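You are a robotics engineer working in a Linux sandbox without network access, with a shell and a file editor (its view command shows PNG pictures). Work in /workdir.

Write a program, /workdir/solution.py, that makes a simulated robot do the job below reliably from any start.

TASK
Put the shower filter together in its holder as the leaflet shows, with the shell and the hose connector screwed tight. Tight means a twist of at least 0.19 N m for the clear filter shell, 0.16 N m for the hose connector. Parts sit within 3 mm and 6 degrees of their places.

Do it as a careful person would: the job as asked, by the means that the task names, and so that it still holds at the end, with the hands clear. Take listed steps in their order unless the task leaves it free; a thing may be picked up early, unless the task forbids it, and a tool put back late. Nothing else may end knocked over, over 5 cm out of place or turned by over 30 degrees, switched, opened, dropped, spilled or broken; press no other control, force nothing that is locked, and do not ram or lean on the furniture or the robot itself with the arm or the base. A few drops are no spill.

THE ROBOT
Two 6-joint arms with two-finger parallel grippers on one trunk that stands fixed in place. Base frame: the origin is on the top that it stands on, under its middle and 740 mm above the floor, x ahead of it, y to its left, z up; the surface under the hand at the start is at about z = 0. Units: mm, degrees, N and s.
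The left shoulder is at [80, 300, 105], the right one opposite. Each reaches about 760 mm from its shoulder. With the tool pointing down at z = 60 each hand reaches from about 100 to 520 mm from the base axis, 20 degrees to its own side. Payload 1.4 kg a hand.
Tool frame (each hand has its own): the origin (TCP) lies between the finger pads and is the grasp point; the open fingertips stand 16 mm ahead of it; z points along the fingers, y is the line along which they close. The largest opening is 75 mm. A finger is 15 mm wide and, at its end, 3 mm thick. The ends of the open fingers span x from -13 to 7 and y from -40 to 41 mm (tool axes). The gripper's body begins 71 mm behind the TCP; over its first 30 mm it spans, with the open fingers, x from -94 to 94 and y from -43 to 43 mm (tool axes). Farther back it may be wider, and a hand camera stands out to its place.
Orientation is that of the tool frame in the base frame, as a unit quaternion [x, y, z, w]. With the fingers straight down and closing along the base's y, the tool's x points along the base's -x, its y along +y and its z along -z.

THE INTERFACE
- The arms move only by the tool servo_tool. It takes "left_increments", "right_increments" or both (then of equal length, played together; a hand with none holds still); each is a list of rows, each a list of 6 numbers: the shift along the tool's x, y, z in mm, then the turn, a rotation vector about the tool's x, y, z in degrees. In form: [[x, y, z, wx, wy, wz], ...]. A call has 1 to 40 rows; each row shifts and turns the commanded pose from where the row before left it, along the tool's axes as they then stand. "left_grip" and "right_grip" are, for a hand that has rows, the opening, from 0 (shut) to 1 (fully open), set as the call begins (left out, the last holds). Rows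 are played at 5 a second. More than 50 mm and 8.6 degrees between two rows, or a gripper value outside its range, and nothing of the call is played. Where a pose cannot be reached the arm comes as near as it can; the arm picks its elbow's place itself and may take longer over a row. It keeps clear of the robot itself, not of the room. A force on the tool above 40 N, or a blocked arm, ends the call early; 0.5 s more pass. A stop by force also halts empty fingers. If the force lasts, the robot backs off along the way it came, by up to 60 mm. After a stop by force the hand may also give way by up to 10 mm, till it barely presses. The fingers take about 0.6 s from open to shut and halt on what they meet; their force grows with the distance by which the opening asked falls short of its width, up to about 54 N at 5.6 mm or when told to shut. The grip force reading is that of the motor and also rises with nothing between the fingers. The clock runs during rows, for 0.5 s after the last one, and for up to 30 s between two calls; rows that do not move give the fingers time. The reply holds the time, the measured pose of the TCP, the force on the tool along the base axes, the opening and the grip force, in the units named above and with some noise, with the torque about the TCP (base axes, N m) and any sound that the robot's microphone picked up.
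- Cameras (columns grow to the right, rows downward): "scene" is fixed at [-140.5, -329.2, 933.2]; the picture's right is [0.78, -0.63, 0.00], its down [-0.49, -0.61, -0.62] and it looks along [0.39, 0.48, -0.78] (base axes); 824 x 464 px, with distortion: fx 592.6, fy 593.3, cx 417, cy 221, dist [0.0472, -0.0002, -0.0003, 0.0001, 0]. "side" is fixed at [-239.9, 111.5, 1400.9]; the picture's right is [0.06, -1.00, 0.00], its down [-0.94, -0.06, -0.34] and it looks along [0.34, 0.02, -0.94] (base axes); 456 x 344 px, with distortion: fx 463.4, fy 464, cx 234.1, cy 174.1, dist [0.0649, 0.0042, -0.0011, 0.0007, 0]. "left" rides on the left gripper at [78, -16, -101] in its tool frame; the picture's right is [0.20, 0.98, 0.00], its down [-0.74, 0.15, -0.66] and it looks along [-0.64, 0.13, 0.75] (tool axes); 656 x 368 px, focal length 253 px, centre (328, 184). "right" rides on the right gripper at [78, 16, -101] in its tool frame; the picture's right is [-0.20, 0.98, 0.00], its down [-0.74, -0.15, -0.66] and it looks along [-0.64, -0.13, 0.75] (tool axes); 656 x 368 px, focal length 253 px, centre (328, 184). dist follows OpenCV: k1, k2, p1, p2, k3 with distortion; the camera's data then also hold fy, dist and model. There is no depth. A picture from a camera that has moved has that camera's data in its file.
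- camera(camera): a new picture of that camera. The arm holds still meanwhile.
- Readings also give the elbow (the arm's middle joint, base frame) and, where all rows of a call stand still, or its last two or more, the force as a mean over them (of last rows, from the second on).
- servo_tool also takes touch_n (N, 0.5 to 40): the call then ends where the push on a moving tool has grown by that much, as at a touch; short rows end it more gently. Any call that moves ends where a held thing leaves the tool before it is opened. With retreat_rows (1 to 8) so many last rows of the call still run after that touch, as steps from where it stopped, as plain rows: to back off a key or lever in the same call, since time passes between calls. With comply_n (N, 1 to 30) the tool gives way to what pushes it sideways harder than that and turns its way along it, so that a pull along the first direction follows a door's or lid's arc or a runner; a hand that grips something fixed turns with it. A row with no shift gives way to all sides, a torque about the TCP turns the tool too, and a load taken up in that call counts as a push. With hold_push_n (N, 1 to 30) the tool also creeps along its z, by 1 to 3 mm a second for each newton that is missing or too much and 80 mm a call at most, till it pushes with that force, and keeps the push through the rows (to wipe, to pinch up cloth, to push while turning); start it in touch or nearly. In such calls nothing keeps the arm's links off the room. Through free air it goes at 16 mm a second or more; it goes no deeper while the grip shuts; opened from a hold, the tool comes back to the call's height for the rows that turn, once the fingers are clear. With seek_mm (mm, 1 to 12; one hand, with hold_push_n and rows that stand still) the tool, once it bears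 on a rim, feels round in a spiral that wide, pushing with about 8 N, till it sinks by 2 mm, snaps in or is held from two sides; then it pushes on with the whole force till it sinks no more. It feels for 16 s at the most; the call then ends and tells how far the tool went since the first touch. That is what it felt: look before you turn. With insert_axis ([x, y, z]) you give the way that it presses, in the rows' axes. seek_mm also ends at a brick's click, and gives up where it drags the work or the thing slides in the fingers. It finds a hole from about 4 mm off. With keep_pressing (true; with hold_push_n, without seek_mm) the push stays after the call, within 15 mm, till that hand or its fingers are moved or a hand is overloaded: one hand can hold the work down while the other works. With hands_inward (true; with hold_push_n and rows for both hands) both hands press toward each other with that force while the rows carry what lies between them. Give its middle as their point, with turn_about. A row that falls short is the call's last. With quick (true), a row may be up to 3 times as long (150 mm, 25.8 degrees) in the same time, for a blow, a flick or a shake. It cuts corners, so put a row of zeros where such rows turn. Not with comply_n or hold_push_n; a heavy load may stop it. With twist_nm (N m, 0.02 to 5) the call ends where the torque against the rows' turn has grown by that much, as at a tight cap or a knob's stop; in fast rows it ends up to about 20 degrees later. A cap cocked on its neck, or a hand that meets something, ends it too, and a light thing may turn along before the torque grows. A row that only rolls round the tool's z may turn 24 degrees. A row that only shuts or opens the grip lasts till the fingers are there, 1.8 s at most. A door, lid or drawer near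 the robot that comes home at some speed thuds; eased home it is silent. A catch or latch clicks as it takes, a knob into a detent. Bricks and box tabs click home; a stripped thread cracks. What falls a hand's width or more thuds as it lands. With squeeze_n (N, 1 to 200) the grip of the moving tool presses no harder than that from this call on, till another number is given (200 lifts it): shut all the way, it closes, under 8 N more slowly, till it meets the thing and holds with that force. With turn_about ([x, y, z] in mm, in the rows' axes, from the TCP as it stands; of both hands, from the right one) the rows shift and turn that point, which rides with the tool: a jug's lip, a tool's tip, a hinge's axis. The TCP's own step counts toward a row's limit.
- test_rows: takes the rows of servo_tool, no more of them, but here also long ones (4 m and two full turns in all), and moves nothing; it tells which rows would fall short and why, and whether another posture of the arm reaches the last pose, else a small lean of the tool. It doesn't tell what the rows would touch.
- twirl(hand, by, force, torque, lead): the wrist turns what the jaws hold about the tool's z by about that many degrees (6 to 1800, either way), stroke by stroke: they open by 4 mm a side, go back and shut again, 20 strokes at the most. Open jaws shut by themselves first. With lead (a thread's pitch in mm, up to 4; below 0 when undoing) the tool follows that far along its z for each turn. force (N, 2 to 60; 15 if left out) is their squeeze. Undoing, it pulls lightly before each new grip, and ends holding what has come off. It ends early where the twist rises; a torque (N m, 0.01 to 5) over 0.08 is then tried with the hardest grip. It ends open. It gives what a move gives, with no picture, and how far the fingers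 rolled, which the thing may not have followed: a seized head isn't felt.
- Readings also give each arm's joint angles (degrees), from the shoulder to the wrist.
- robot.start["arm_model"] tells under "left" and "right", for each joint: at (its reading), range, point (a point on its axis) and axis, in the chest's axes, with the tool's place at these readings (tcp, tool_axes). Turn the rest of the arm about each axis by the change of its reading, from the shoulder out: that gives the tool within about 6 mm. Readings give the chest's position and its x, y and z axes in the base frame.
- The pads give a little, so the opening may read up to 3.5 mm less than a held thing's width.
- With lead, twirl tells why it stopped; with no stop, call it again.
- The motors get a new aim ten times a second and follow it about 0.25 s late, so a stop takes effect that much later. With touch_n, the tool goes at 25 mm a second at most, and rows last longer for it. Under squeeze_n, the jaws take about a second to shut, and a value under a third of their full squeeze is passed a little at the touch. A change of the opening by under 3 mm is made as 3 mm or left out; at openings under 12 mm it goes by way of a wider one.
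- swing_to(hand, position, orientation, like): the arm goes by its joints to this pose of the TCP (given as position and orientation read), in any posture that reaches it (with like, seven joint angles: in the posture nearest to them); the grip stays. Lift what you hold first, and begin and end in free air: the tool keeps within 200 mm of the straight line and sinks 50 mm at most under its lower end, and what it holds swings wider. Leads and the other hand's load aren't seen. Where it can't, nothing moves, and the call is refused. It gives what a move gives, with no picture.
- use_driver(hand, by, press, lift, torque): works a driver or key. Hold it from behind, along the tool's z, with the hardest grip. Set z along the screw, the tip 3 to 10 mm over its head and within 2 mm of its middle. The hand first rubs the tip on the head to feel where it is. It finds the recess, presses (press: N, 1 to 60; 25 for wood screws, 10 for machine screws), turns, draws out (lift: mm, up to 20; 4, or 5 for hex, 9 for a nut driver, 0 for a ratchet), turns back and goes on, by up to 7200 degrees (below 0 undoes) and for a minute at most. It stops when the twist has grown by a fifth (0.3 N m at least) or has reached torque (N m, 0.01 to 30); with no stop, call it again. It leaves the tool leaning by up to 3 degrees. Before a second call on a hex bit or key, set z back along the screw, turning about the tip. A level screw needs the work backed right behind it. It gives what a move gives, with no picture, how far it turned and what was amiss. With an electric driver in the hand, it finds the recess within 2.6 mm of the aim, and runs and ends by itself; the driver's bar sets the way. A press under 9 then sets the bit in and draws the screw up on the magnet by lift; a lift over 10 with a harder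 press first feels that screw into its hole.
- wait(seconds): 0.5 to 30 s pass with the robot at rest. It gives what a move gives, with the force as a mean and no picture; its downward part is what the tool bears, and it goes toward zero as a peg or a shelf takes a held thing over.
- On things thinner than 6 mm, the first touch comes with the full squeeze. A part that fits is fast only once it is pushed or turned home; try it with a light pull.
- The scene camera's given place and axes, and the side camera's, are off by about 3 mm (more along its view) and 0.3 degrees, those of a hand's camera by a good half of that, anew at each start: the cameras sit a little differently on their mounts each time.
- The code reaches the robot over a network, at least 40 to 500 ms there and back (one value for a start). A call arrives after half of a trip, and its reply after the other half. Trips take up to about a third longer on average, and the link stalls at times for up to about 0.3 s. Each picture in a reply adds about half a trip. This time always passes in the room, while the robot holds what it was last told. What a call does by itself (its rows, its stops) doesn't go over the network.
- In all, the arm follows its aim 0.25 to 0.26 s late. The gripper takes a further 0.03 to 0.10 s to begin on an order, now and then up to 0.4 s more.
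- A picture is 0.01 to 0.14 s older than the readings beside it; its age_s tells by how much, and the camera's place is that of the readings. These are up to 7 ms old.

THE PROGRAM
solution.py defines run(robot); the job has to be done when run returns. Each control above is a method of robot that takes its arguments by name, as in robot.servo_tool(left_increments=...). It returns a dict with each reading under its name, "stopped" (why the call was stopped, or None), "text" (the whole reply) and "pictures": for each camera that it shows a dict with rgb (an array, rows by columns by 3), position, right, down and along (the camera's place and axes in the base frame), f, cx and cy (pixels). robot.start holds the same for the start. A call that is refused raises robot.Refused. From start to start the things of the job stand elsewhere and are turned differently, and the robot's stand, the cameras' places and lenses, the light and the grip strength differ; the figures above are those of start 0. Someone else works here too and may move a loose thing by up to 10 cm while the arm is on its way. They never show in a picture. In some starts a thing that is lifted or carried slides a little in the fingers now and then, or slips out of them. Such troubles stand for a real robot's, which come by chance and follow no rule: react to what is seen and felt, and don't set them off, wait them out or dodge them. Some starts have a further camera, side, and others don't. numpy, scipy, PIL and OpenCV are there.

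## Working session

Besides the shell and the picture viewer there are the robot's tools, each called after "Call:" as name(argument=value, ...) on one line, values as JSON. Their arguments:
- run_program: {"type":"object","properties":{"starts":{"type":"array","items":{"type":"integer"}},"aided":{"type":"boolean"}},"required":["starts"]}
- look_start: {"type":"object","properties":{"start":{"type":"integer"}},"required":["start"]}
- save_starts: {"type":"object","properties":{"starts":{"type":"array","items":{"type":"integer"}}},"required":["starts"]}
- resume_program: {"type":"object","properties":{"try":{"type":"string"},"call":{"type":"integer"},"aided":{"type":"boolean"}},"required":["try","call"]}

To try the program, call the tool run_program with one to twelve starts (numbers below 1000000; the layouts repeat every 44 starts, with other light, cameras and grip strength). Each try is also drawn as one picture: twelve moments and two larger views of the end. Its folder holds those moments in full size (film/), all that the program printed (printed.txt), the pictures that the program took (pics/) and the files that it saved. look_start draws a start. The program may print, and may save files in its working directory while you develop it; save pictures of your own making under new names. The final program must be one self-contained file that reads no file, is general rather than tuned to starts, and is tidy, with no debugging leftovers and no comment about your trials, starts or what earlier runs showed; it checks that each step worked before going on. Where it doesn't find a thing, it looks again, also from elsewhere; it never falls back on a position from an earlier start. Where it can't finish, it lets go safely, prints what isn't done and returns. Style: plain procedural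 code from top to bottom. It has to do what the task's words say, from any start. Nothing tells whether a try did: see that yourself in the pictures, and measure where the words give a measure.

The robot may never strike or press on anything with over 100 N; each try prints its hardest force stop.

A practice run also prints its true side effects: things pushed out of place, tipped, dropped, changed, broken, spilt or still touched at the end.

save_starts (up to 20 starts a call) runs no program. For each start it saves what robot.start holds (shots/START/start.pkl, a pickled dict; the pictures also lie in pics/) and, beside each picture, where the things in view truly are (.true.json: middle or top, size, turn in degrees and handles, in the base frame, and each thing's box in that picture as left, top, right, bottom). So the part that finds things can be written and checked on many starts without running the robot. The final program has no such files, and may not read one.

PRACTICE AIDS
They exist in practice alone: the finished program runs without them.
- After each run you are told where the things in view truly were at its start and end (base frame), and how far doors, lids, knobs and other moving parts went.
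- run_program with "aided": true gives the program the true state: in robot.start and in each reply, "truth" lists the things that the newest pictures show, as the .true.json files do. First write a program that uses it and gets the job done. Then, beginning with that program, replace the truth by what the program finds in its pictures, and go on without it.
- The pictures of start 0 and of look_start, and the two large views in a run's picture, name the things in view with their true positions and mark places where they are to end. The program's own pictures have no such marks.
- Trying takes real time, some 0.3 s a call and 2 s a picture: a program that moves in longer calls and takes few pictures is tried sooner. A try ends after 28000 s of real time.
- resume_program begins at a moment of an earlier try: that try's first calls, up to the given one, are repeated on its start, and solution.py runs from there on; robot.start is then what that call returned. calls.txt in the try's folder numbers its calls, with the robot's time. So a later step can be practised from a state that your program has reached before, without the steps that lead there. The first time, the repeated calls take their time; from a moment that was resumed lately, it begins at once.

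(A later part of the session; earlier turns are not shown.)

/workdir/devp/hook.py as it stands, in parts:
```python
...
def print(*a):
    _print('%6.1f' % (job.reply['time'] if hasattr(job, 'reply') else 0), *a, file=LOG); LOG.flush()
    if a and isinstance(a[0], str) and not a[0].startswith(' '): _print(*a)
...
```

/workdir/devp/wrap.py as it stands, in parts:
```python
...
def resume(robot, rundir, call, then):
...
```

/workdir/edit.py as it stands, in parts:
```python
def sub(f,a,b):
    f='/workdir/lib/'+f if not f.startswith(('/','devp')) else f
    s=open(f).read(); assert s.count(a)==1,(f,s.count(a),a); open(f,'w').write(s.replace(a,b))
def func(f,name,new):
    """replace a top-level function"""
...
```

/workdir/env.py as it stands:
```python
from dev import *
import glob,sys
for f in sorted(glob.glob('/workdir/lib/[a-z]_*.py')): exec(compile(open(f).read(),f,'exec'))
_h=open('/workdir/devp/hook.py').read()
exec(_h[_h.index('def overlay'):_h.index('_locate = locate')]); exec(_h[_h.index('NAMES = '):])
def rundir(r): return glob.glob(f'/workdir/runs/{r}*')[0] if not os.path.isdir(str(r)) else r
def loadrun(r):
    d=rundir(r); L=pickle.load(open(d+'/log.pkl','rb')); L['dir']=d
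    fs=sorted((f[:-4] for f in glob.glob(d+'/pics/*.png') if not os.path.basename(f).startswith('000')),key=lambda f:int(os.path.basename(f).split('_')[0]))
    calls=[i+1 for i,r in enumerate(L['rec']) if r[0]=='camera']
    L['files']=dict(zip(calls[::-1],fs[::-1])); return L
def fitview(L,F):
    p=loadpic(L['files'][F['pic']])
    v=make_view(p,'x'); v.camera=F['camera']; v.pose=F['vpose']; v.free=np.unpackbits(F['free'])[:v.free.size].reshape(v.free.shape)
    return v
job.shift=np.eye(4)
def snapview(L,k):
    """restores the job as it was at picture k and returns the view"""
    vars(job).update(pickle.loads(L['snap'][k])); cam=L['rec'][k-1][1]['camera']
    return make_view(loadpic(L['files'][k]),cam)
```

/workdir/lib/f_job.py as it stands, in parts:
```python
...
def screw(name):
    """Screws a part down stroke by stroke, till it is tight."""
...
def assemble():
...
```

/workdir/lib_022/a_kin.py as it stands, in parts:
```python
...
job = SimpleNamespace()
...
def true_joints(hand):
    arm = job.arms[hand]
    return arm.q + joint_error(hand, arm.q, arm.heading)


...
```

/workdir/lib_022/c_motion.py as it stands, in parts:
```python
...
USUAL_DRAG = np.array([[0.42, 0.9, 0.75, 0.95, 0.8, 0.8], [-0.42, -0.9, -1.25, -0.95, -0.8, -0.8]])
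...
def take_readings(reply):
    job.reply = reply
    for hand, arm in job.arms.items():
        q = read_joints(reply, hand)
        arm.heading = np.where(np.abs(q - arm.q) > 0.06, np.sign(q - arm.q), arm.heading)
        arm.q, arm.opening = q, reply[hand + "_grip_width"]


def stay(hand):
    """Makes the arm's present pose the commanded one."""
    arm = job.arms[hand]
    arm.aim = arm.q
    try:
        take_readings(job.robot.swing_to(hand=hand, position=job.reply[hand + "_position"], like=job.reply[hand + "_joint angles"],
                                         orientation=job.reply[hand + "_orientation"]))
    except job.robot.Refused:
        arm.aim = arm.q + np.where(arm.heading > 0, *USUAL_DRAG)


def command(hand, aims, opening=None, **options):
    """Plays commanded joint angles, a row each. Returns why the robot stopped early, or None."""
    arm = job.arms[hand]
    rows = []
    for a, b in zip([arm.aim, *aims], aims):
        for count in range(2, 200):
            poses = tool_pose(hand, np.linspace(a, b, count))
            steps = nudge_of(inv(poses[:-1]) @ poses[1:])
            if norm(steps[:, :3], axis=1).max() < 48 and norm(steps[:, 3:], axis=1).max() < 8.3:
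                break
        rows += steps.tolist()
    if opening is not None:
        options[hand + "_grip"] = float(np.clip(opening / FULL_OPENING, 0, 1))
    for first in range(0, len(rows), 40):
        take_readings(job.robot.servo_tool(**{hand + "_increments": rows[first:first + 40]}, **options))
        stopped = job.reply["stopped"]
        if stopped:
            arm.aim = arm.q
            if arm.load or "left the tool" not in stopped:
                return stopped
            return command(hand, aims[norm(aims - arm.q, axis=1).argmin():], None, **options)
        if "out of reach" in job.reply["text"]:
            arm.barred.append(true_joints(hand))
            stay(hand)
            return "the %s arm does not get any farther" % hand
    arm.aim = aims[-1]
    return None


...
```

```bash
cd /workdir && sed -n 1,330p lib/f_job.py
```

```text
# ---------------------------------------------------------------- planning a grip

TILTS = np.array([15, 20, 10, 25, 30, 0, 40, 45, 50, 55, 60, 70, 80, 90, 105, 120, 135, -10, -20, -30, -40, -50, -60, -75,
                  -90, -110, -130])
AROUND = np.arange(0, 360, 10)
STANDOFF = 50.0
EMPTY = 6.0


def grip_on(name, tilt):
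    """The tool's pose on a part, leaning by so many degrees from the part's axis."""
    depth = PAD_MIDDLE + 3 * abs(np.sin(np.radians(tilt))) * UP
    return frame(SHAPES[name].hold * UP, turn(1, -tilt) @ DOWNWARD) @ frame(-depth)


def open_for(name):
    return min(SHAPES[name].width + 18, FULL_OPENING)


def awkwardness(hand, poses, opening, close):
    """The cost of each run of tool poses (runs by poses): near joint stops, near things, or twisted."""
    q = joints_for(hand, poses)
    room = joint_room(hand, q).min(1)
    cost = np.full(len(poses), np.inf)
    fit = (room > 2.5) & (poses[..., 2, 2].max(1) < 0.3)
    if fit.any():
        gap = clearance(hand, q[fit], opening, close=close, planned=True).min(1)
        cost[fit] = (1.5 * np.maximum(10 - room[fit], 0) + 0.5 * np.maximum(16 - gap, 0) ** 2 + np.where(gap < 4.5, np.inf, 0)
                     + 0.4 * np.maximum(q[fit, -1, 1] - 35, 0) + 0.08 * np.abs(q[fit, -1, 4]) + 0.04 * np.abs(q[fit, -1, 5]))
    return cost


def on_holder(pose):
    return norm(pose[:2, 3] - job.things["holder"][:2, 3]) < 25 and pose[2, 3] > 35


def best_grasp(hand, name, rests, grip, close=()):
    """The cheapest tool pose with this grip on a part at any of these resting poses, and its cost."""
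    poses = (rests[:, None] @ spin(AROUND) @ grip).reshape(-1, 4, 4)
    poses = poses[np.abs(poses[:, 2, 1]) < 0.3]
    runs = np.stack([poses @ frame([0, 0, -STANDOFF]), rise(20.0) @ poses, poses], 1)
    close = [name, "table", *close] + (["holder"] + job.seated if on_holder(rests[0]) else [])
    costs = awkwardness(hand, runs, open_for(name), close) + 150 * np.abs(poses[:, 2, 1])
    return poses[costs.argmin()], costs.min()


def best_seating(hand, name, grip):
    """The cheapest tool pose with this grip on a part at its seat, and its cost. A screwed part needs room to turn."""
    part = SHAPES[name]
    poses = job.things["holder"] @ rise(part.seat) @ spin(AROUND) @ grip
    runs = rise(np.linspace(part.gates[0][0] - part.seat + 18, 0, 3)) @ poses[:, None]
    if name in SCREWED:
        turned = [np.roll(rise(part.thread) @ poses, steps, 0) for steps in (2, 4, 6, 8)]
        runs = np.concatenate([np.stack(turned, 1), runs], 1)
    costs = awkwardness(hand, runs, open_for(name), ["holder"] + job.seated)
    return poses[costs.argmin()], costs.min()


def seating_cost(hand, name, tilt):
    leaning = 0.4 * abs(tilt - 15) + (25 if tilt < 0 else 0) + 4 * max(abs(tilt) - 25, 0)
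    pose, cost = best_seating(hand, name, grip_on(name, tilt))
    return cost + leaning + np.fmax(joints_for(hand, pose)[1] - 35, 0)


def free_spots(name):
    """Free places on the table from which a hand can well take a standing part to its seat, with their costs."""
    places = np.array([(x, y, 0.0) for x in range(150, 451, 50) for y in range(-450, 451, 50)])
    room = np.min([distance_to(other, pose, places + 10 * UP) - (40 if other == "holder" else 0)
                   for other, pose in job.things.items() if other != name], 0)
    room = np.minimum(room, np.minimum(places[:, :2] - bench()[0], bench()[1] - places[:, :2]).min(1) - 60)
    costs = np.full(len(places), np.inf)
    for hand in job.hands:
        seating, tilt = min((seating_cost(hand, name, tilt), tilt) for tilt in TILTS[:7])
        for i in np.flatnonzero((room > 70) & (np.abs(norm(places - foot(hand), axis=1) - 350) < 90)):
            costs[i] = min(costs[i], seating + best_grasp(hand, name, frame(places[i:i + 1]), grip_on(name, tilt))[1])
    costs += 0.5 * np.maximum(140 - room, 0) + 0.02 * norm(places - job.things["holder"][:3, 3], axis=1)
    return [(places[i], costs[i]) for i in np.argsort(costs) if np.isfinite(costs[i])]


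def best_parking(hand, name, grip, spots):
    """Where a part in this grip is best put down: standing, leaning so that it rights itself, or else lying."""
    best, least = None, np.inf
    ways = [(resting(name, False), 0)]
    ways += [(spin(AROUND[::3]) @ grounded(name, frame(axes=turn(1, lean))), 20 + lean) for lean in SHAPES[name].leans]
    ways += [(spin([angle, -angle]) @ resting(name, True)[0], 120 + 0.3 * angle) for angle in (10, 45, 90)]
    spots = [spot for spot in spots if 230 < norm(spot[0] - foot(hand)) < 500][:10]
    for rests, penalty in ways:
        for place, cost in spots:
            if cost + penalty < least:
                facing = frame(place) @ spin(np.degrees(np.arctan2(*(foot(hand) - place)[1::-1])))
                pose, more = best_grasp(hand, name, facing @ rests, grip)
                if cost + penalty + more < least:
                    best, least = pose, cost + penalty + more
    return best, least


def plan_grip(name, direct=True, close=()):
    """How best to take a part: straight to its seat, or first to a spot on the table from where that is easier."""
    rests = job.things[name][None]
    if name in ("core", "sleeve") and not upright(rests[0]):
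        rests = np.stack([rests[0], rests[0] @ frame(SHAPES[name].height * UP, DOWNWARD)])
    grasps = [(hand, tilt, *best_grasp(hand, name, rests, grip_on(name, tilt), close))
              for hand in job.hands for tilt in TILTS]
    grasps = [(hand, tilt, pose, cost + sum(10 + 30 * (abs(tilt - then) < 12) for missed, then in job.misses[name] if missed == hand))
              for hand, tilt, pose, cost in grasps if np.isfinite(cost)]
    grasps.sort(key=lambda grasp: grasp[3])
    plan = SimpleNamespace(cost=np.inf)
    for hand, tilt, pose, cost in grasps:
        if direct and cost < plan.cost and (cost := cost + seating_cost(hand, name, tilt)) < plan.cost:
            plan = SimpleNamespace(cost=cost, hand=hand, tilt=tilt, pose=pose, direct=True)
    if plan.cost > 60:
        spots = free_spots(name)
        for hand, tilt, pose, cost in grasps:
            cost += 25 + 0.1 * abs(tilt - 15)
            if cost < plan.cost and (cost := cost + best_parking(hand, name, grip_on(name, tilt), spots)[1]) < plan.cost:
                plan = SimpleNamespace(cost=cost, hand=hand, tilt=tilt, pose=pose, direct=False)
    return plan


# ---------------------------------------------------------------- taking a part and putting it down

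def load_pose(hand):
    return true_tool(hand) @ job.arms[hand].load[1]


def still_holds(hand):
    """Whether the shut fingers have their load yet. A lost one is to be sought near the hand."""
    arm = job.arms[hand]
    if arm.opening < EMPTY:
        job.last_seen[arm.load[0]], arm.load = load_pose(hand)[:3, 3], None
    return arm.load is not None


def see_load(view):
    """Measures how the part sits in the fingers, where it may have slid or turned."""
    arm = job.arms[view.camera]
    name, held = arm.load
    if not still_holds(view.camera):
        raise Trouble("the %s has slipped out of the fingers" % name)
    tool = view.pose @ inv(arm.mount @ nudge(arm.errors[3]))
    fits = []
    for angles, slides, spread in (((-10, 0, 10), [0], [3, 1.5, 2, 0.7, 3, 0.01]),
                                   (range(-30, 31, 10), range(-10, 41, 5), [8, 1.5, 25, 0.7, 15, 0.01])):
        trials = [tool @ frame(PAD_MIDDLE, turn(1, angle)) @ frame(-PAD_MIDDLE) @ held @ rise(-slide)
                  for angle in angles for slide in slides]
        fits.append(locate(view, name, tool @ held, spread, 12, trials))
    fit = fits[int(fits[1].support > 1.08 * fits[0].support)]
    if fit.support < 0.1:
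        raise Trouble("the %s cannot be made out in the fingers" % name)
    arm.load = name, inv(tool) @ fit.pose


def confirm(hand, name, slack):
    """Measures a loose part once more from where the hand is. Returns whether it is still in its place."""
    view, before = look(hand), job.things[name]
    merit = see_part(view, name, slack)
    there = merit > 0.5 or recognise(view, name) or merit > -0.1
    there = there and norm(middle_of(name, job.things[name]) - middle_of(name, before)) < 14
    if there and merit <= 0.5:
        job.things[name] = before
    return there


def take(name, plan):
    """Picks a part up."""
    hand, part, arm = plan.hand, SHAPES[name], job.arms[plan.hand]
    job.things[name] = plan.pose @ inv(grip_on(name, plan.tilt))
    park(other_hand(hand))
    travel(hand, joints_for(hand, plan.pose @ frame([0, 0, -STANDOFF])), open_for(name), within=2.0)
    for back in (STANDOFF - 8, 0.0):
        if not on_holder(job.things[name]) and not confirm(hand, name, 20 if back else 6):
            job.misses[name].append((hand, plan.tilt))
            if not back:
                withdraw(hand)
            raise Trouble("the %s has moved" % name)
        pose = job.things[name] @ grip_on(name, plan.tilt)
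        if back:
            glide(hand, pose @ frame([0, 0, -back]), within=2.0)
            glide(hand, pose, step=7.0)
    settle(hand, joints_for(hand, pose), 0.8)
    width = set_grip(hand, 0, part.squeeze, rows=7)
    if not part.width - 5 < width < part.width + 3:
        job.misses[name].append((hand, plan.tilt))
        set_grip(hand, open_for(name))
        withdraw(hand)
        raise Trouble("the fingers missed the " + name)
    held = inv(true_tool(hand)) @ job.things.pop(name)
    held[1, 3] -= (held @ rise(part.hold))[1, 3]
    arm.load = name, held
    glide(hand, rise(20.0) @ true_tool(hand))
    see_load(look(hand))


def withdraw(hand):
    """Backs the open hand off what it stands round."""
    tool = true_tool(hand)
    ways = [tool @ frame([0, 0, -back]) for back in (40, 20)] + [rise(30.0) @ tool, rise(12.0) @ tool @ frame([0, 0, -12])]
    q = joints_for(hand, np.array(ways))
    merit = np.minimum(clearance(hand, q, job.arms[hand].opening), 8) + np.where(joint_room(hand, q) > 1, 0, -np.inf)
    if np.isfinite(merit.max()):
        glide(hand, ways[merit.argmax()])


def let_go(hand):
    name, pose = job.arms[hand].load[0], load_pose(hand)
    job.arms[hand].load = None
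    job.things.setdefault(name, pose)
    set_grip(hand, SHAPES[name].width + (8 if name == "strainer" else 16), rows=5)
    withdraw(hand)


def put_down(hand):
    """Puts the load on a free spot of the table."""
    name = job.arms[hand].load[0]
    pose, cost = best_parking(hand, name, inv(job.arms[hand].load[1]), free_spots(name))
    if not np.isfinite(cost):
        raise Trouble("there is no free spot for the " + name)
    rest = pose @ job.arms[hand].load[1]
    travel(hand, joints_for(hand, rise(20.0) @ pose))
    see_load(look(hand))
    pose = rest @ inv(job.arms[hand].load[1])
    glide(hand, rise(8.0) @ pose, step=5.0)
    dip(hand, rest[2, 3] - 7)
    job.things[name] = frame([*load_pose(hand)[:2, 3], rest[2, 3]], rest[:3, :3])
    let_go(hand)


# ---------------------------------------------------------------- seating a part

HOVER = 7.0


def heading_of(pose):
    return np.degrees(np.arctan2(-pose[0, 1], pose[1, 1]))


def tool_for(hand, place):
    """The tool's pose that holds the load upright with its foot at this place, turned as it is now."""
    return frame(place, turn(2, heading_of(load_pose(hand)))) @ inv(job.arms[hand].load[1])


def seat_of(name):
    return job.things["holder"] @ rise(SHAPES[name].seat)


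def see_seated(view, name, up=1.2):
    """The fit of a part that is to sit in the holder."""
    return locate(view, name, seat_of(name), [1.2, 1.2, up, 0.3, 0.3, 0.01], 6)


def line_up(hand, height, onto, within, offset):
    """Brings the load's foot just over the top of what it goes onto."""
    arm, shift = job.arms[hand], np.zeros(3)
    for attempt in range(5):
        view = look(hand)
        sight_holder(view)
        see_load(view)
        top = job.things["holder"][:3, 3] + height * UP
        if onto != "holder":
            fit = see_seated(view, onto)
            if fit.support > 0.2 and fit.points > 20:
                shift = (apply(fit.pose, SHAPES[onto].height * UP[None])[0] - top) * [1, 1, 0]
            elif fit.support < 0.08 and fit.points > 35 and not attempt:
                raise Trouble("the %s is not in its place" % onto)
        sweep = slopes_at(hand, arm.load[1][:3, 3])[:, 1]
        place = top + shift + offset + HOVER * sweep / sweep[2]
        off = -aside(hand, arm.load[1][:3, 3], place)[0]
        leaning = load_pose(hand)[2, 2] < np.cos(np.radians(1.8))
        print("   off", off.round(2), "tilt", np.degrees(load_pose(hand)[:2, 2]).round(1))
        if norm(off[:2]) < within and abs(off[2]) < 4 and not leaning:
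            break
        if off[2] > 7 or leaning:
            glide(hand, tool_for(hand, place + 2 * UP), step=6.0)
        trim(hand, arm.load[1][:3, 3], place, 0.75 * within, 3.0)
        print("   trimmed", -aside(hand, arm.load[1][:3, 3], place)[0].round(2))


def dip(hand, height):
    """Lowers or lifts the load's foot by the shoulder alone, which keeps it on its line. Returns the height reached."""
    fall = (height - load_pose(hand)[2, 3]) / slopes_at(hand, job.arms[hand].load[1][:3, 3])[2, 1]
    go(hand, true_joints(hand) + np.outer(np.linspace(0, fall, 7)[1:], np.eye(6)[1]), free=False)
    print("   dip", load_pose(hand)[:3, 3].round(1), height, job.reply.get(hand + "_mean force"))
    return load_pose(hand)[2, 3]


def lower(hand, height, step):
    """Lowers the load in steps along the holder's axis, till it is at that height or rests on something."""
    start, place = load_pose(hand)[:3, 3], job.things["holder"][:3, 3] + height * UP
    for goal in np.linspace(start, place, int(max(start[2] - height, 0) / step) + 2)[1:]:
        glide(hand, tool_for(hand, goal), step=4.0, free=False)
        print("   low", (load_pose(hand)[:3, 3] - goal).round(1), round(goal[2], 1), job.reply.get(hand + "_mean force"))
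        if load_pose(hand)[2, 3] - goal[2] > 9:
            break


def pass_gate(hand, height, onto, within):
    """Sets the load into or over what stands at that height; where it catches, tries again a little to the side."""
    name, part = job.arms[hand].load[0], SHAPES[job.arms[hand].load[0]]
    for offset in np.vstack([np.zeros((2, 3)), 1.3 * CIRCLE[[0, 12, 6, 18]]]):
        line_up(hand, height, onto, within, offset)
        reached = dip(hand, height - 8)
        if name in SCREWED and height == part.gates[-1][0]:
            if start_thread(hand):
                return
        elif height - part.seat < 8 or reached < height - 4 or dip(hand, height - 12) < height - 4:
            return
        dip(hand, height + HOVER + 2)
    raise Trouble("the %s does not go onto the %s" % (name, onto))


def seat(hand):
    """Brings the load to its place in the holder and lets go of it."""
    arm = job.arms[hand]
    name, part = arm.load[0], SHAPES[arm.load[0]]
    pose, cost = best_seating(hand, name, inv(arm.load[1]))
    if not np.isfinite(cost):
        raise Trouble("the hand cannot reach the holder with the " + name)
    above = joints_for(hand, rise(part.gates[0][0] - part.seat + np.array([42, 34, 26, 18])) @ pose)
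    travel(hand, above[(joint_room(hand, above) > 2).argmax()])
    for number, (height, onto, within) in enumerate(part.gates):
        if number:
            lower(hand, height + HOVER + 3, 25.0)
        pass_gate(hand, height, onto, within)
    if name not in SCREWED:
        lower(hand, part.seat - 5, 12.0)
    job.things[name] = job.things["holder"] @ rise(part.seat + (part.thread if name in SCREWED else 0))
    job.seated.append(name)
    let_go(hand)
```

```bash
cd /workdir && sed -n 330,600p lib/f_job.py
```

```text
def coloured(view, name, pose):
    """How much a picture has a part's look where its upper half is at this pose."""
    if not hasattr(view, "like"):
        sort_colours(view)
    top = hulls(name)[-1]
    top[:, 2] = np.maximum(top[:, 2], SHAPES[name].height / 2)
    mask = paint(view, np.zeros_like(view.free), [top], pose) * view.free
    return (view.like[name] * mask).sum() / max(mask.sum(), 1)


def review_stack(view):
    """Checks which parts of the open stack are in their places. One that is not counts as loose again."""
    sight_holder(view)
    for name in PARTS[2::-1]:
        if name in job.things and name not in job.seated:
            continue
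        fit = see_seated(view, name, 4.0)
        print("   review", name, round(fit.support, 2), round(coloured(view, name, fit.pose), 2), fit.pose[2, 3] - SHAPES[name].seat)
        if fit.support > 0.25 and fit.pose[2, 3] < SHAPES[name].seat + 3 and coloured(view, name, fit.pose) > 0.5:
            job.seated = PARTS[:PARTS.index(name) + 1]
            job.things.update({part: seat_of(part) for part in job.seated})
            return
        if name in job.seated:
            job.seated.remove(name)
            trials = seat_of(name) @ rise(np.arange(0, SHAPES[name].gates[0][0] - SHAPES[name].seat + 5, 8.0))
            fit = max((locate(view, name, trial, [5, 5, 5, 6, 6, 0.01], 12) for trial in trials), key=lambda fit: fit.support)
            job.things[name] = fit.pose
            if fit.support > 0.25 and coloured(view, name, fit.pose) > 0.5:
                return
            del job.things[name]


def view_stack(hand):
    """A picture of what stands in the holder."""
    q = viewpoint(hand, job.things["holder"][:3, 3] + 70 * UP, 190)
    if q is None:
        raise Trouble("there is no view of the holder")
    park(other_hand(hand))
    travel(hand, q, FULL_OPENING)
    return look(hand)


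# ---------------------------------------------------------------- screwing

def swing(hand, axis, grip, first, last, sink=(0.0, 0.0), step=6.0, **options):
    """Turns the tool round an upright axis from one angle to another."""
    count = int(abs(last - first) / step) + 2
    path = joints_for(hand, axis @ rise(-np.linspace(*sink, count)) @ spin(np.linspace(first, last, count)) @ grip)[1:]
    if joint_room(hand, path).min() < -2:
        raise Trouble("the arm does not reach round the holder")
    return follow(hand, path, **options)


def start_thread(hand):
    """Turns the load onto its thread and tries it with a light pull. Returns whether it holds."""
    grip, pose = inv(job.arms[hand].load[1]), load_pose(hand)
    axis, angle = frame(pose[:3, 3]), heading_of(pose)
    swing(hand, axis, grip, angle, angle - 80, (4.0, 5.0), free=False)
    height = load_pose(hand)[2, 3]
    print("   started", load_pose(hand)[:3, 3].round(1), job.reply[hand + "_ft_torque"])
    if dip(hand, height + 11) < height + 4:
        return True
    swing(hand, rise(11.0) @ axis, grip, angle - 80, angle)
    return False


def plan_strokes(name):
    """The hand, grip, starting angle and span that suit best for screwing a part."""
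    plans = []
    for hand in job.hands:
        for tilt in TILTS[:7]:
            poses = job.things["holder"] @ rise(SHAPES[name].seat) @ spin(-AROUND) @ grip_on(name, tilt)
            runs = np.stack([rise(SHAPES[name].thread) @ poses, poses], 1)
            free = awkwardness(hand, runs, open_for(name), ["holder"] + job.seated) < 70
            steps = np.array([np.append(np.roll(free, -i), False).argmin() - 1 for i in range(len(free))])
            span = min(10 * steps.max(), 150)
            plans.append((span - 2 * abs(tilt - 10), hand, tilt, -AROUND[steps.argmax()] - (10 * steps.max() - span) / 2, span))
    _, hand, tilt, start, span = max(plans)
    if span < 30:
        raise Trouble("no hand has room to turn the " + name)
    return hand, grip_on(name, tilt), start, span


def tighten(hand, name, grip, start):
    """Turns a part on in small steps with the hardest grip. Returns whether it came tight."""
    for angle in start - np.arange(0, 40, 2.0):
        swing(hand, job.things[name], grip, angle, angle - 2.0, free=False, rest=2)
        print("   tight", angle - start, job.reply[hand + "_ft_torque"], job.reply[hand + "_finger_force"], round(heading_of(inv(job.things[name]) @ true_tool(hand) @ inv(grip)) - start, 1) % 360 - 360)
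        if job.reply[hand + "_ft_torque"][2] > SHAPES[name].tight:
            return True
    return False


def screw(name):
    """Screws a part down stroke by stroke, till it is tight."""
    part = SHAPES[name]
    hand, grip, start, span = plan_strokes(name)
    park(other_hand(hand))
    pose = job.things[name] @ spin(start) @ grip
    above = joints_for(hand, np.array([rise(lift) @ pose @ frame([0, 0, -back]) for lift, back in ((25, 20), (0, 40), (0, 20), (0, 0))]))
    travel(hand, above[(joint_room(hand, above) > 1).argmax()], open_for(name), within=2.0)
    sight_holder(look(hand))
    glide(hand, job.things[name] @ spin(start) @ grip)
    resists, done = False, False
    for _ in range(int(1.8 * 360 * part.thread / part.pitch / span) + 4):
        settle(hand, joints_for(hand, job.things[name] @ spin(start) @ grip), 1.5)
        if abs(set_grip(hand, 0, 200 if resists else part.running, rows=6) - part.width + 1) > 4:
            break
        if resists:
            done = resists = tighten(hand, name, grip, start)
        else:
            resists = bool(swing(hand, job.things[name], grip, start, start - span, (0.0, 1.0), 5.0, free=False, twist_nm=0.15))
            resists |= job.reply[hand + "_ft_torque"][2] > 0.22
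        turned = (start - heading_of(inv(job.things[name]) @ true_tool(hand) @ inv(grip)) + 90) % 360 - 90
        print("  stroke", round(turned), resists, job.arms[hand].opening, job.reply[hand + "_finger_force"], job.reply[hand + "_ft_torque"], job.things[name][2, 3], (inv(job.things[name]) @ true_tool(hand) @ inv(grip))[:3, 3])
        job.things[name] = job.things["holder"] @ rise(max(job.things[name][2, 3] - part.pitch * turned / 360, part.seat))
        set_grip(hand, open_for(name), rows=4)
        if done:
            break
        swing(hand, job.things[name], grip, start - turned, start, step=8.0)
    set_grip(hand, open_for(name), rows=2)
    withdraw(hand)
    view = view_stack(hand)
    sight_holder(view)
    fit = locate(view, name, job.things[name], [1.5, 1.5, 6, 1, 1, 0.01], 14)
    if done and fit.support > 0.1 and fit.pose[2, 3] < part.seat + 3:
        job.things[name] = job.things["holder"] @ rise(part.seat)
        job.tight.append(name)
    elif fit.support < 0.1:
        job.seated.remove(name)
        del job.things[name]


# ---------------------------------------------------------------- the job

PATIENCE = 6


def way_out(name, direct):
    """For a part that no hand gets at: a neighbour to move first, or else a grip that wedges the fingertips in."""
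    things = job.things
    gaps = {other: norm(middle_of(other, things[other]) - middle_of(name, things[name]))
            for other in PARTS if other in things and other != name and other not in job.seated}
    near = [other for other in sorted(gaps, key=gaps.get) if gaps[other] < 170]
    job.things = {other: pose for other, pose in things.items() if other not in near}
    helps = np.isfinite(plan_grip(name, direct).cost)
    job.things = things
    for other, straight, close in [(other, False, ()) for other in near if helps] + [(name, direct, ["fingertips"])]:
        plan = plan_grip(other, straight, close)
        if np.isfinite(plan.cost):
            return other, plan
    raise Trouble("no hand can take the " + name)


def fetch(name, direct=True):
    """Finds a part, takes it and either seats it or puts it where it is easier to take."""
    if name in job.things and not on_holder(job.things[name]):
        plan = plan_grip(name, direct)
        job.last_seen[name] = job.things[name][:3, 3]
        inspect(name, plan.hand if np.isfinite(plan.cost) else nearer_hand(job.things[name][:3, 3]))
    if name not in job.things:
        find(name)
    plan = plan_grip(name, direct)
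    if not np.isfinite(plan.cost):
        name, plan = way_out(name, direct)
    print(" plan", name, plan.hand, plan.tilt, plan.direct, round(plan.cost), "upright" if upright(job.things[name]) else "lying")
    take(name, plan)
    if not plan.direct:
        put_down(plan.hand)
        return
    seat(plan.hand)
    if name not in SCREWED:
        review_stack(view_stack(plan.hand))


def crowded_parts():
    """The parts that would be hard to take once the parts before them stand in the holder."""
    loose, crowded = job.things, []
    for number, name in enumerate(PARTS):
        job.things = {other: pose for other, pose in loose.items() if other not in PARTS[:number]}
        job.seated = []
        now = plan_grip(name).cost
        job.seated = PARTS[:number]
        job.things.update({other: loose["holder"] @ rise(SHAPES[other].seat) for other in job.seated})
        if not plan_grip(name).cost < now + 45:
            crowded.append(name)
    job.things, job.seated = loose, []
    return crowded


def recover():
    """After a step that failed: frees the hands, and looks at what stands in the holder."""
    for hand, arm in job.arms.items():
        if arm.load:
            name = arm.load[0]
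            set_grip(hand, 0, SHAPES[name].squeeze, rows=8)
            if not still_holds(hand):
                continue
            if on_holder(load_pose(hand)):
                glide(hand, tool_for(hand, job.things["holder"][:3, 3] + (SHAPES[name].gates[0][0] + 18) * UP), step=5.0)
            put_down(hand)
    if "shell" not in job.seated:
        review_stack(view_stack(job.hands[0]))


def attempt(step, *arguments):
    """Runs a step. Returns whether it went through."""
    try:
        step(*arguments)
        return True
    except (Trouble, job.robot.Refused) as trouble:
        print("Trouble:", trouble)
        job.troubles.append(str(trouble))
        return False


def make_room():
    """Moves the parts aside that the growing stack would shut in."""
    for _ in range(6):
        for name in PARTS:
            if name not in job.things:
                find(name)
        crowded = crowded_parts()
        if not crowded:
            break
        if not attempt(fetch, crowded[0], False):
            attempt(recover)


def assemble():
    for _ in range(30):
        loose = [name for name in PARTS if name not in job.seated]
        slack = [name for name in SCREWED if name in job.seated and name not in job.tight]
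        if not loose and not slack or job.troubles and job.troubles.count(job.troubles[-1]) >= PATIENCE:
            break
        if not (attempt(screw, slack[0]) if slack else attempt(fetch, loose[0])):
            attempt(recover)


def prepare(robot):
    job.robot, job.things, job.last_seen, job.seated, job.tight = robot, {}, {}, [], []
    job.cameras = [camera for camera in robot.start["pictures"] if camera not in SIDE]
    job.misses, job.troubles = {name: [] for name in PARTS}, []
    job.unknowns, job.shift, job.arms, job.hands = np.zeros(51), np.eye(4), {}, list(SIDE)
    for hand in SIDE:
        pose = read_pose(robot.start, hand)
        q = joints_for(hand, pose)
        job.arms[hand] = SimpleNamespace(q=q, aim=q, heading=np.zeros(6), drag=USUAL_DRAG.copy(), load=None,
                                         opening=robot.start[hand + "_grip_width"], errors=USUAL_ERRORS.copy(),
                                         mount=inv(pose) @ picture_pose(robot.start["pictures"][hand]), sightings=[], barred=[])


def run(robot):
    prepare(robot)
    if attempt(survey):
        attempt(make_room)
        assemble()
    for hand in SIDE:
        if job.arms[hand].load and not attempt(put_down, hand) and job.arms[hand].load:
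            attempt(let_go, hand)
        attempt(park, hand)
    undone = ["the %s is not in place" % name for name in PARTS if name not in job.seated]
    undone += ["the %s is not tight" % name for name in SCREWED if name in job.seated and name not in job.tight]
    print("Not done: " + "; ".join(undone) if undone else "The filter is together and screwed tight.")
```

```bash
cd /workdir && ls runs/ | tr '\n' ' '; cat devp/x1.py; cat w2.py; cat lg.sh; grep -n "STATE" runs/023_start16/log.txt
```

```text
004_start0 005_start0 005_start13 005_start2 005_start8 006_start8 007_start8 008_start8 009_start13 010_start13 010_start8 011_start13 011_start2 012_start44 012_start45 012_start46 012_start47 013_start13 014_start13 014_start3 015_start3 016_start3 017_start13 017_start7 018_start13 018_start7 019_start13 019_start7 020_start7 021_start1 021_start13 021_start4 021_start5 021_start6 021_start9 022_start1 022_start10 022_start11 022_start13 022_start5 022_start9 023_start12 023_start14 023_start15 023_start16 023_start17 023_start36 023_start38 023_start42 def steps(hand, name, grip, a0, a1, d, tag):
    out = []
    for a in np.arange(a0, a1, d):
        swing(hand, job.things[name], grip, a, a + d, free=False, rest=2)
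        out.append((round((heading_of(inv(job.things[name]) @ true_tool(hand) @ inv(grip)) - a0 + 180) % 360 - 180, 1), job.reply[hand + "_ft_torque"][2]))
    _print(tag, job.reply[hand + "_finger_force"], ' '.join('%.0f:%.2f' % o for o in out))
def exp():
    name = "connector"; part = SHAPES[name]
    hand, grip, start, span = plan_strokes(name)
    start -= 70
    pose = job.things[name] @ spin(start) @ grip
    travel(hand, joints_for(hand, pose @ frame([0, 0, -40])), open_for(name), within=2.0)
    sight_holder(look(hand))
    glide(hand, job.things[name] @ spin(start) @ grip)
    steps(hand, name, grip, start, start - 16, -2, 'free cw')
    steps(hand, name, grip, start - 16, start, 2, 'free ccw')
    settle(hand, joints_for(hand, job.things[name] @ spin(start) @ grip), 1.0)
    look(hand)
    set_grip(hand, 0, 200, rows=6)
    look(hand)
    steps(hand, name, grip, start, start + 50, 2, 'undo')
    look(hand)
    steps(hand, name, grip, start + 50, start - 50, -2, 'do')
    look(hand)
    steps(hand, name, grip, start - 50, start, 2, 'undo')
    look(hand)
def run(robot): resume(robot, '019_start7', 403, exp)
from env import *
L=loadrun('runs/'+sys.argv[1]); h=sys.argv[2]
for k in sorted(L['snap']):
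    if int(sys.argv[3])<=k<=int(sys.argv[4]):
        S=pickle.loads(L['snap'][k]); a=S['arms'][h]
        print(k,'q',a.q.round(1),'lead',(a.aim-a.q).round(2),'drag',a.drag[0].round(2),a.drag[1].round(2))
#!/bin/bash
# lg.sh RUN from to [all]: log lines between robot times
awk -v a=$2 -v b=$3 '$1+0>=a && $1+0<=b' runs/$1/log.txt | ( [ -n "$4" ] && cat || grep -v "^ *[0-9.]*   fit \|  guess \|STATE" ) | cut -c1-190
136: 109.2   STATE 33 ('strainer',)
182: 130.5   STATE 40 ('strainer',)
216: 187.0   STATE 65 ('right',)
239: 218.2   STATE 78 ('core',)
270: 247.5   STATE 90 ('right',)
298: 305.5   STATE 116 ('sleeve',)
326: 340.8   STATE 131 ('left',)
360: 389.7   STATE 154 ('shell',)
393: 430.2   STATE 172 ('shell',)
426: 479.9   STATE 193 ('shell',)
454: 503.6   STATE 207 ('left',)
484: 545.6   STATE 224 ('shell',)
533: 774.7   STATE 313 ('connector',)
558: 813.2   STATE 331 ('left',)
```

```bash
cd /workdir && python3 - <<'E'
import pickle,glob
for f in sorted(glob.glob('runs/*/log.pkl')):
    try: rec=pickle.load(open(f,'rb'))['rec']
    except Exception as e: continue
    for i,(k,kw,o) in enumerate(rec):
        if k=='swing_to':
            h=kw['hand']; p=rec[i-1][2]
            print(f,i,p['time'],o['time'],p[h+'_joint angles'],o[h+'_joint angles'],o['text'][:200].replace('\n','|'))
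E
```

```text
(no output)
```

```bash
cd /workdir && cp -r lib lib_023 && python3 - <<'E'
from edit import *
func('c_motion.py','stay','''
def stay(hand):
    """Makes the arm's present pose the commanded one, which a stop leaves unknown."""
    arm, q = job.arms[hand], job.arms[hand].q
    try:
        take_readings(job.robot.swing_to(hand=hand, position=job.reply[hand + "_position"], like=job.reply[hand + "_joint angles"],
                                         orientation=job.reply[hand + "_orientation"]))
        arm.aim, arm.astray = q, False
    except job.robot.Refused:
        pass
''')
sub('c_motion.py','''            arm.aim = arm.q
            if arm.load or''','''            arm.aim, arm.astray = arm.q, True
            if arm.load or''')
sub('c_motion.py','''            arm.barred.append(true_joints(hand))
            stay(hand)
''','''            arm.barred.append(true_joints(hand))
            arm.aim, arm.astray = arm.q + np.where(arm.heading > 0, *USUAL_DRAG), True
''')
sub('c_motion.py','''    arm = job.arms[hand]
    at, heading, aims = arm.q, arm.heading, []
''','''    arm = job.arms[hand]
    if free and arm.astray:
        stay(hand)
    at, heading, aims = arm.q, arm.heading, []
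''')
sub('f_job.py','drag=USUAL_DRAG.copy(), load=None,','drag=USUAL_DRAG.copy(), astray=False, load=None,')
E
cat > devp/x2.py <<'E'
_stay = stay
def stay(hand):
    a = job.arms[hand]; q = a.q.copy(); t = job.reply['time']
    _stay(hand)
    print('  STAY', hand, a.astray, (a.q - q).round(2), 'dt', job.reply['time'] - t, a.drag.round(2).tolist())
def exp():
    for a in job.arms.values(): a.astray = False
    screw('shell')
    for h, a in job.arms.items(): print(h, a.drag.round(2).tolist())
    assemble()
    for h, a in job.arms.items(): print(h, a.drag.round(2).tolist())
    print(job.seated, job.tight)
def run(robot): resume(robot, '023_start16', 224, exp)
E
python3 build.py devp/hook.py devp/wrap.py devp/x2.py; sed -n 215,230p runs/023_start16/calls.txt | cut -c1-150
```

```text
1842 lines
215 525.1 s servo_tool
216 525.5 s camera
217 528.3 s servo_tool
218 530.6 s servo_tool
219 530.9 s camera
220 534.2 s servo_tool
221 538.6 s servo_tool
222 541.3 s servo_tool
223 543.1 s servo_tool
224 545.6 s servo_tool
225 553.5 s servo_tool
226 555.1 s servo_tool
227 557.4 s servo_tool
228 559.6 s servo_tool
229 559.9 s camera
230 562.7 s servo_tool
```

Call:
resume_program(try="023_start16", call=224, aided=true)

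```text
start 16: the program ran to its end; ended at 1357 s after 303 calls; force stops 0; side effects: none; picture: runs/024_start16/film.png
truly, at the start (base frame, mm): filter strainer middle [383.0, -168.0, 14.0], turned 146.0 degrees; carbon core middle [237.0, 24.0, 38.0], turned -43.0 degrees; pleated sleeve middle [450.0, 130.0, 38.0], turned -131.0 degrees; clear filter shell middle [348.0, 209.0, 29.0], turned 159.0 degrees; hose connector middle [246.0, -76.0, 18.0], turned -114.0 degrees; leaflet middle [622.0, 145.0, 133.0], turned -95.0 degrees
truly, at the end (base frame, mm): pleated sleeve middle [301.0, 40.0, 93.0], turned -155.0 degrees; clear filter shell middle [302.0, 40.0, 101.0], turned 116.0 degrees; hose connector middle [302.0, 40.0, 158.0], turned 175.0 degrees; leaflet middle [622.0, 145.0, 133.0], turned -95.0 degrees
left [[0.35, 1.12, 0.77, 0.8, 0.49, 0.59], [-0.36, -1.16, -1.23, -0.94, -0.57, -0.62]]
right [[0.48, 1.39, 0.03, 1.16, 1.18, 0.52], [-0.2, -0.47, -2.46, -0.49, -1.07, -0.81]]
Trouble: stopped in row 5 (left hand): the held thing left the tool; the commanded pose is now the measured one
Trouble: stopped in row 5 (right hand): the held thing left the tool; the commanded pose is now the measured one
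left [[0.41, 1.11, 0.53, 1.08, 0.57, 0.92], [-0.3, -1.35, -1.25, -0.8, -0.99, -0.67]]
right [[0.5, 1.03, 1.4, 1.11, 0.62, 0.63], [-0.37, -1.23, -1.65, -1.29, -0.97, -0.68]]
```

```bash
cd /workdir && grep -n "STAY\|REPLY\|stroke\|off \|trimmed\|started\|Trouble\|>>" runs/024_start16/log.txt | cut -c1-230
```

```text
2: 545.6   >> screw ['shell'] call 0
4: 581.2   stroke 149 False 57.4 24.5 [-0.36, -0.53, 0.05] 59.0 [ 0.26  2.74 -1.25]
5: 603.2   stroke 149 False 58.1 24.1 [-0.03, -0.22, 0.07] 57.75522309654238 [ 1.03  3.25 -0.72]
6: 624.3   stroke 149 False 57.6 24.8 [-0.27, -0.51, 0.03] 56.51119707677304 [ 0.59  3.36 -1.08]
7: 641.5   stroke 149 False 57.8 24.4 [-0.35, -0.45, 0.06] 55.26630771666299 [ 0.81  2.81 -1.44]
8: 660.2   stroke 150 False 58.1 23.9 [-0.15, -0.39, 0.05] 54.02191956484631 [ 0.04  1.92 -2.21]
9: 680.4   stroke 150 False 57.4 23.2 [-0.29, -0.61, 0.08] 52.77561676785652 [ 0.38  2.9  -2.18]
10: 691.7   REPLY 41 stopped in row 21 (left hand): the torque grew by the amount asked; the commanded pose is now the measured one ["left joints allow a turn about the tool's z of: [100.0, -140.0]", 'stopped in row 21 (left hand)
11: 696.9   stroke 95 True 57.8 24.1 [-0.08, 0.2, -0.28] 51.52820611520652 [-1.    1.39  1.38]
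12: 699.6   STAY left False [ 0.05 -0.02  0.05 -0.05 -0.02 -0.08] dt 1.1000000000000227 [[0.24, 1.25, 1.02, 1.15, 0.71, 0.86], [-0.41, -1.65, -1.74, -0.94, -0.52, -0.51]]
21: 718.9   stroke 12 True 57.0 50.3 [-0.33, -0.07, 0.74] 50.73795823128512 [-2.25  0.48  0.49]
27: 728.4   >> inspect ['connector', 'left'] call 59
42: 735.4   >> take ['connector'] call 61
52: 763.9   >> seat ['left'] call 76
53: 763.9   REPLY 77 stopped in row 5 (left hand): the held thing left the tool; the commanded pose is now the measured one ["left joints allow a turn about the tool's z of: [120.0, -120.0]", 'stopped in row 5 (left hand): the hel
54: 766.7 Trouble: stopped in row 5 (left hand): the held thing left the tool; the commanded pose is now the measured one
55: 766.7   >> recover [] call 77
57: 769.2   >> find ['connector'] call 78
58: 770.2   STAY left False [ 0.01  0.01  0.03 -0.01 -0.02 -0.02] dt 1.0 [[0.32, 0.93, 0.63, 0.96, 0.52, 0.63], [-0.27, -1.85, -1.21, -1.22, -0.56, -0.85]]
60: 777.3   >> inspect ['connector', 'right'] call 82
76: 803.5   >> inspect ['connector', 'right'] call 89
91: 808.8   >> take ['connector'] call 91
100: 847.6   >> put_down ['right'] call 108
104: 865.1   >> let_go ['right'] call 113
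106: 869.4   >> inspect ['connector', 'right'] call 115
121: 872.5   >> take ['connector'] call 117
131: 888.9   >> seat ['right'] call 126
132: 888.9   REPLY 127 stopped in row 5 (right hand): the held thing left the tool; the commanded pose is now the measured one ["right joints allow a turn about the tool's z of: [130.0, -120.0]", 'stopped in row 5 (right hand): th
133: 892.0 Trouble: stopped in row 5 (right hand): the held thing left the tool; the commanded pose is now the measured one
134: 892.0   >> recover [] call 127
136: 894.4   >> find ['connector'] call 128
137: 895.5   STAY right False [-0.01 -0.04  0.02 -0.01 -0.01  0.01] dt 1.1000000000000227 [[0.22, 0.97, 0.46, 1.06, 0.76, 0.84], [-0.53, -0.44, -1.74, -0.51, -0.86, -0.32]]
139: 900.4   >> inspect ['connector', 'right'] call 132
154: 915.1   >> inspect ['connector', 'right'] call 136
169: 920.1   >> take ['connector'] call 138
178: 957.0   >> put_down ['right'] call 154
182: 975.2   >> let_go ['right'] call 159
184: 979.5   >> inspect ['connector', 'right'] call 161
199: 982.0   >> take ['connector'] call 163
209:1004.3   >> seat ['right'] call 175
214:1011.1    off [ 4.67  9.76 37.4 ] tilt [-0.6 -0.1]
215:1031.9    trimmed [0.52 0.61 0.16]
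220:1031.9    off [0.16 0.21 0.08] tilt [-0.1  0.5]
222:1039.6    started [304.2  42.9 144.5] [-0.05, -0.09, 0.07]
224:1042.3   >> let_go ['right'] call 190
226:1046.3   >> screw ['connector'] call 192
228:1080.8   stroke 140 False 28.9 33.2 [0.07, 0.08, 0.02] 149.0 [ 0.58  1.89 -1.42]
229:1100.7   stroke 140 False 29.1 33.6 [-0.03, -0.02, 0.03] 148.2993980561699 [ 0.13  1.84 -0.73]
230:1122.7   stroke 140 False 29.1 32.4 [-0.07, -0.13, 0.06] 147.59998017368898 [ 0.27  1.97 -1.4 ]
231:1146.8   stroke 140 False 28.7 32.5 [-0.08, -0.1, 0.07] 146.90029029433043 [0.63 2.6  0.78]
232:1168.2   stroke 140 False 29.1 30.2 [0.05, -0.02, 0.06] 146.20052522140801 [ 0.12  2.81 -2.41]
233:1188.9   stroke 140 False 28.9 33.4 [0.03, 0.07, 0.07] 145.50111983820187 [ 0.12  2.14 -2.53]
234:1217.6   REPLY 243 stopped in row 30 (left hand): the torque grew by the amount asked; the commanded pose is now the measured one ["left joints allow a turn about the tool's z of: [40.0, -200.0]", 'stopped in row 30 (left hand
235:1227.5   stroke 139 True 29.1 31.9 [-0.09, -0.21, -0.08] 144.80159950957847 [ 0.77  2.91 -5.22]
236:1230.2   STAY left False [-0.02 -0.01  0.    0.02 -0.02 -0.07] dt 1.1000000000001364 [[0.41, 2.16, 0.63, 1.46, 0.63, 1.06], [-0.36, -1.26, -2.74, -0.38, -0.92, -0.81]]
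257:1272.4   stroke 40 False 28.9 50.5 [0.04, 0.05, 0.07] 144.1066930716994 [-0.79  1.43  0.83]
258:1291.0   stroke 140 False 29.1 33.4 [-0.01, -0.14, 0.05] 143.90812418776875 [ 0.53  2.9  -1.88]
259:1310.4   stroke 140 False 29.1 33.5 [0.11, 0.09, 0.02] 143.2082322348436 [ 0.69  2.68 -1.1 ]
260:1319.2   REPLY 284 stopped in row 12 (left hand): the torque grew by the amount asked; the commanded pose is now the measured one ["left joints allow a turn about the tool's z of: [140.0, -100.0]", 'stopped in row 12 (left han
261:1324.5   stroke 52 True 28.9 33.0 [0.01, -0.04, -0.04] 142.5088845361375 [ 0.06  1.78 -0.16]
262:1327.2   STAY left False [-0.08  0.05  0.01  0.05 -0.01  0.02] dt 1.0 [[0.41, 1.13, 0.44, 0.85, 0.61, 0.92], [-0.34, -1.35, -1.33, -0.79, -0.76, -0.67]]
273:1346.4   stroke 17 True 28.9 49.8 [0.04, 0.01, 0.56] 142.24715750967798 [ 0.29  1.49 -0.03]
```

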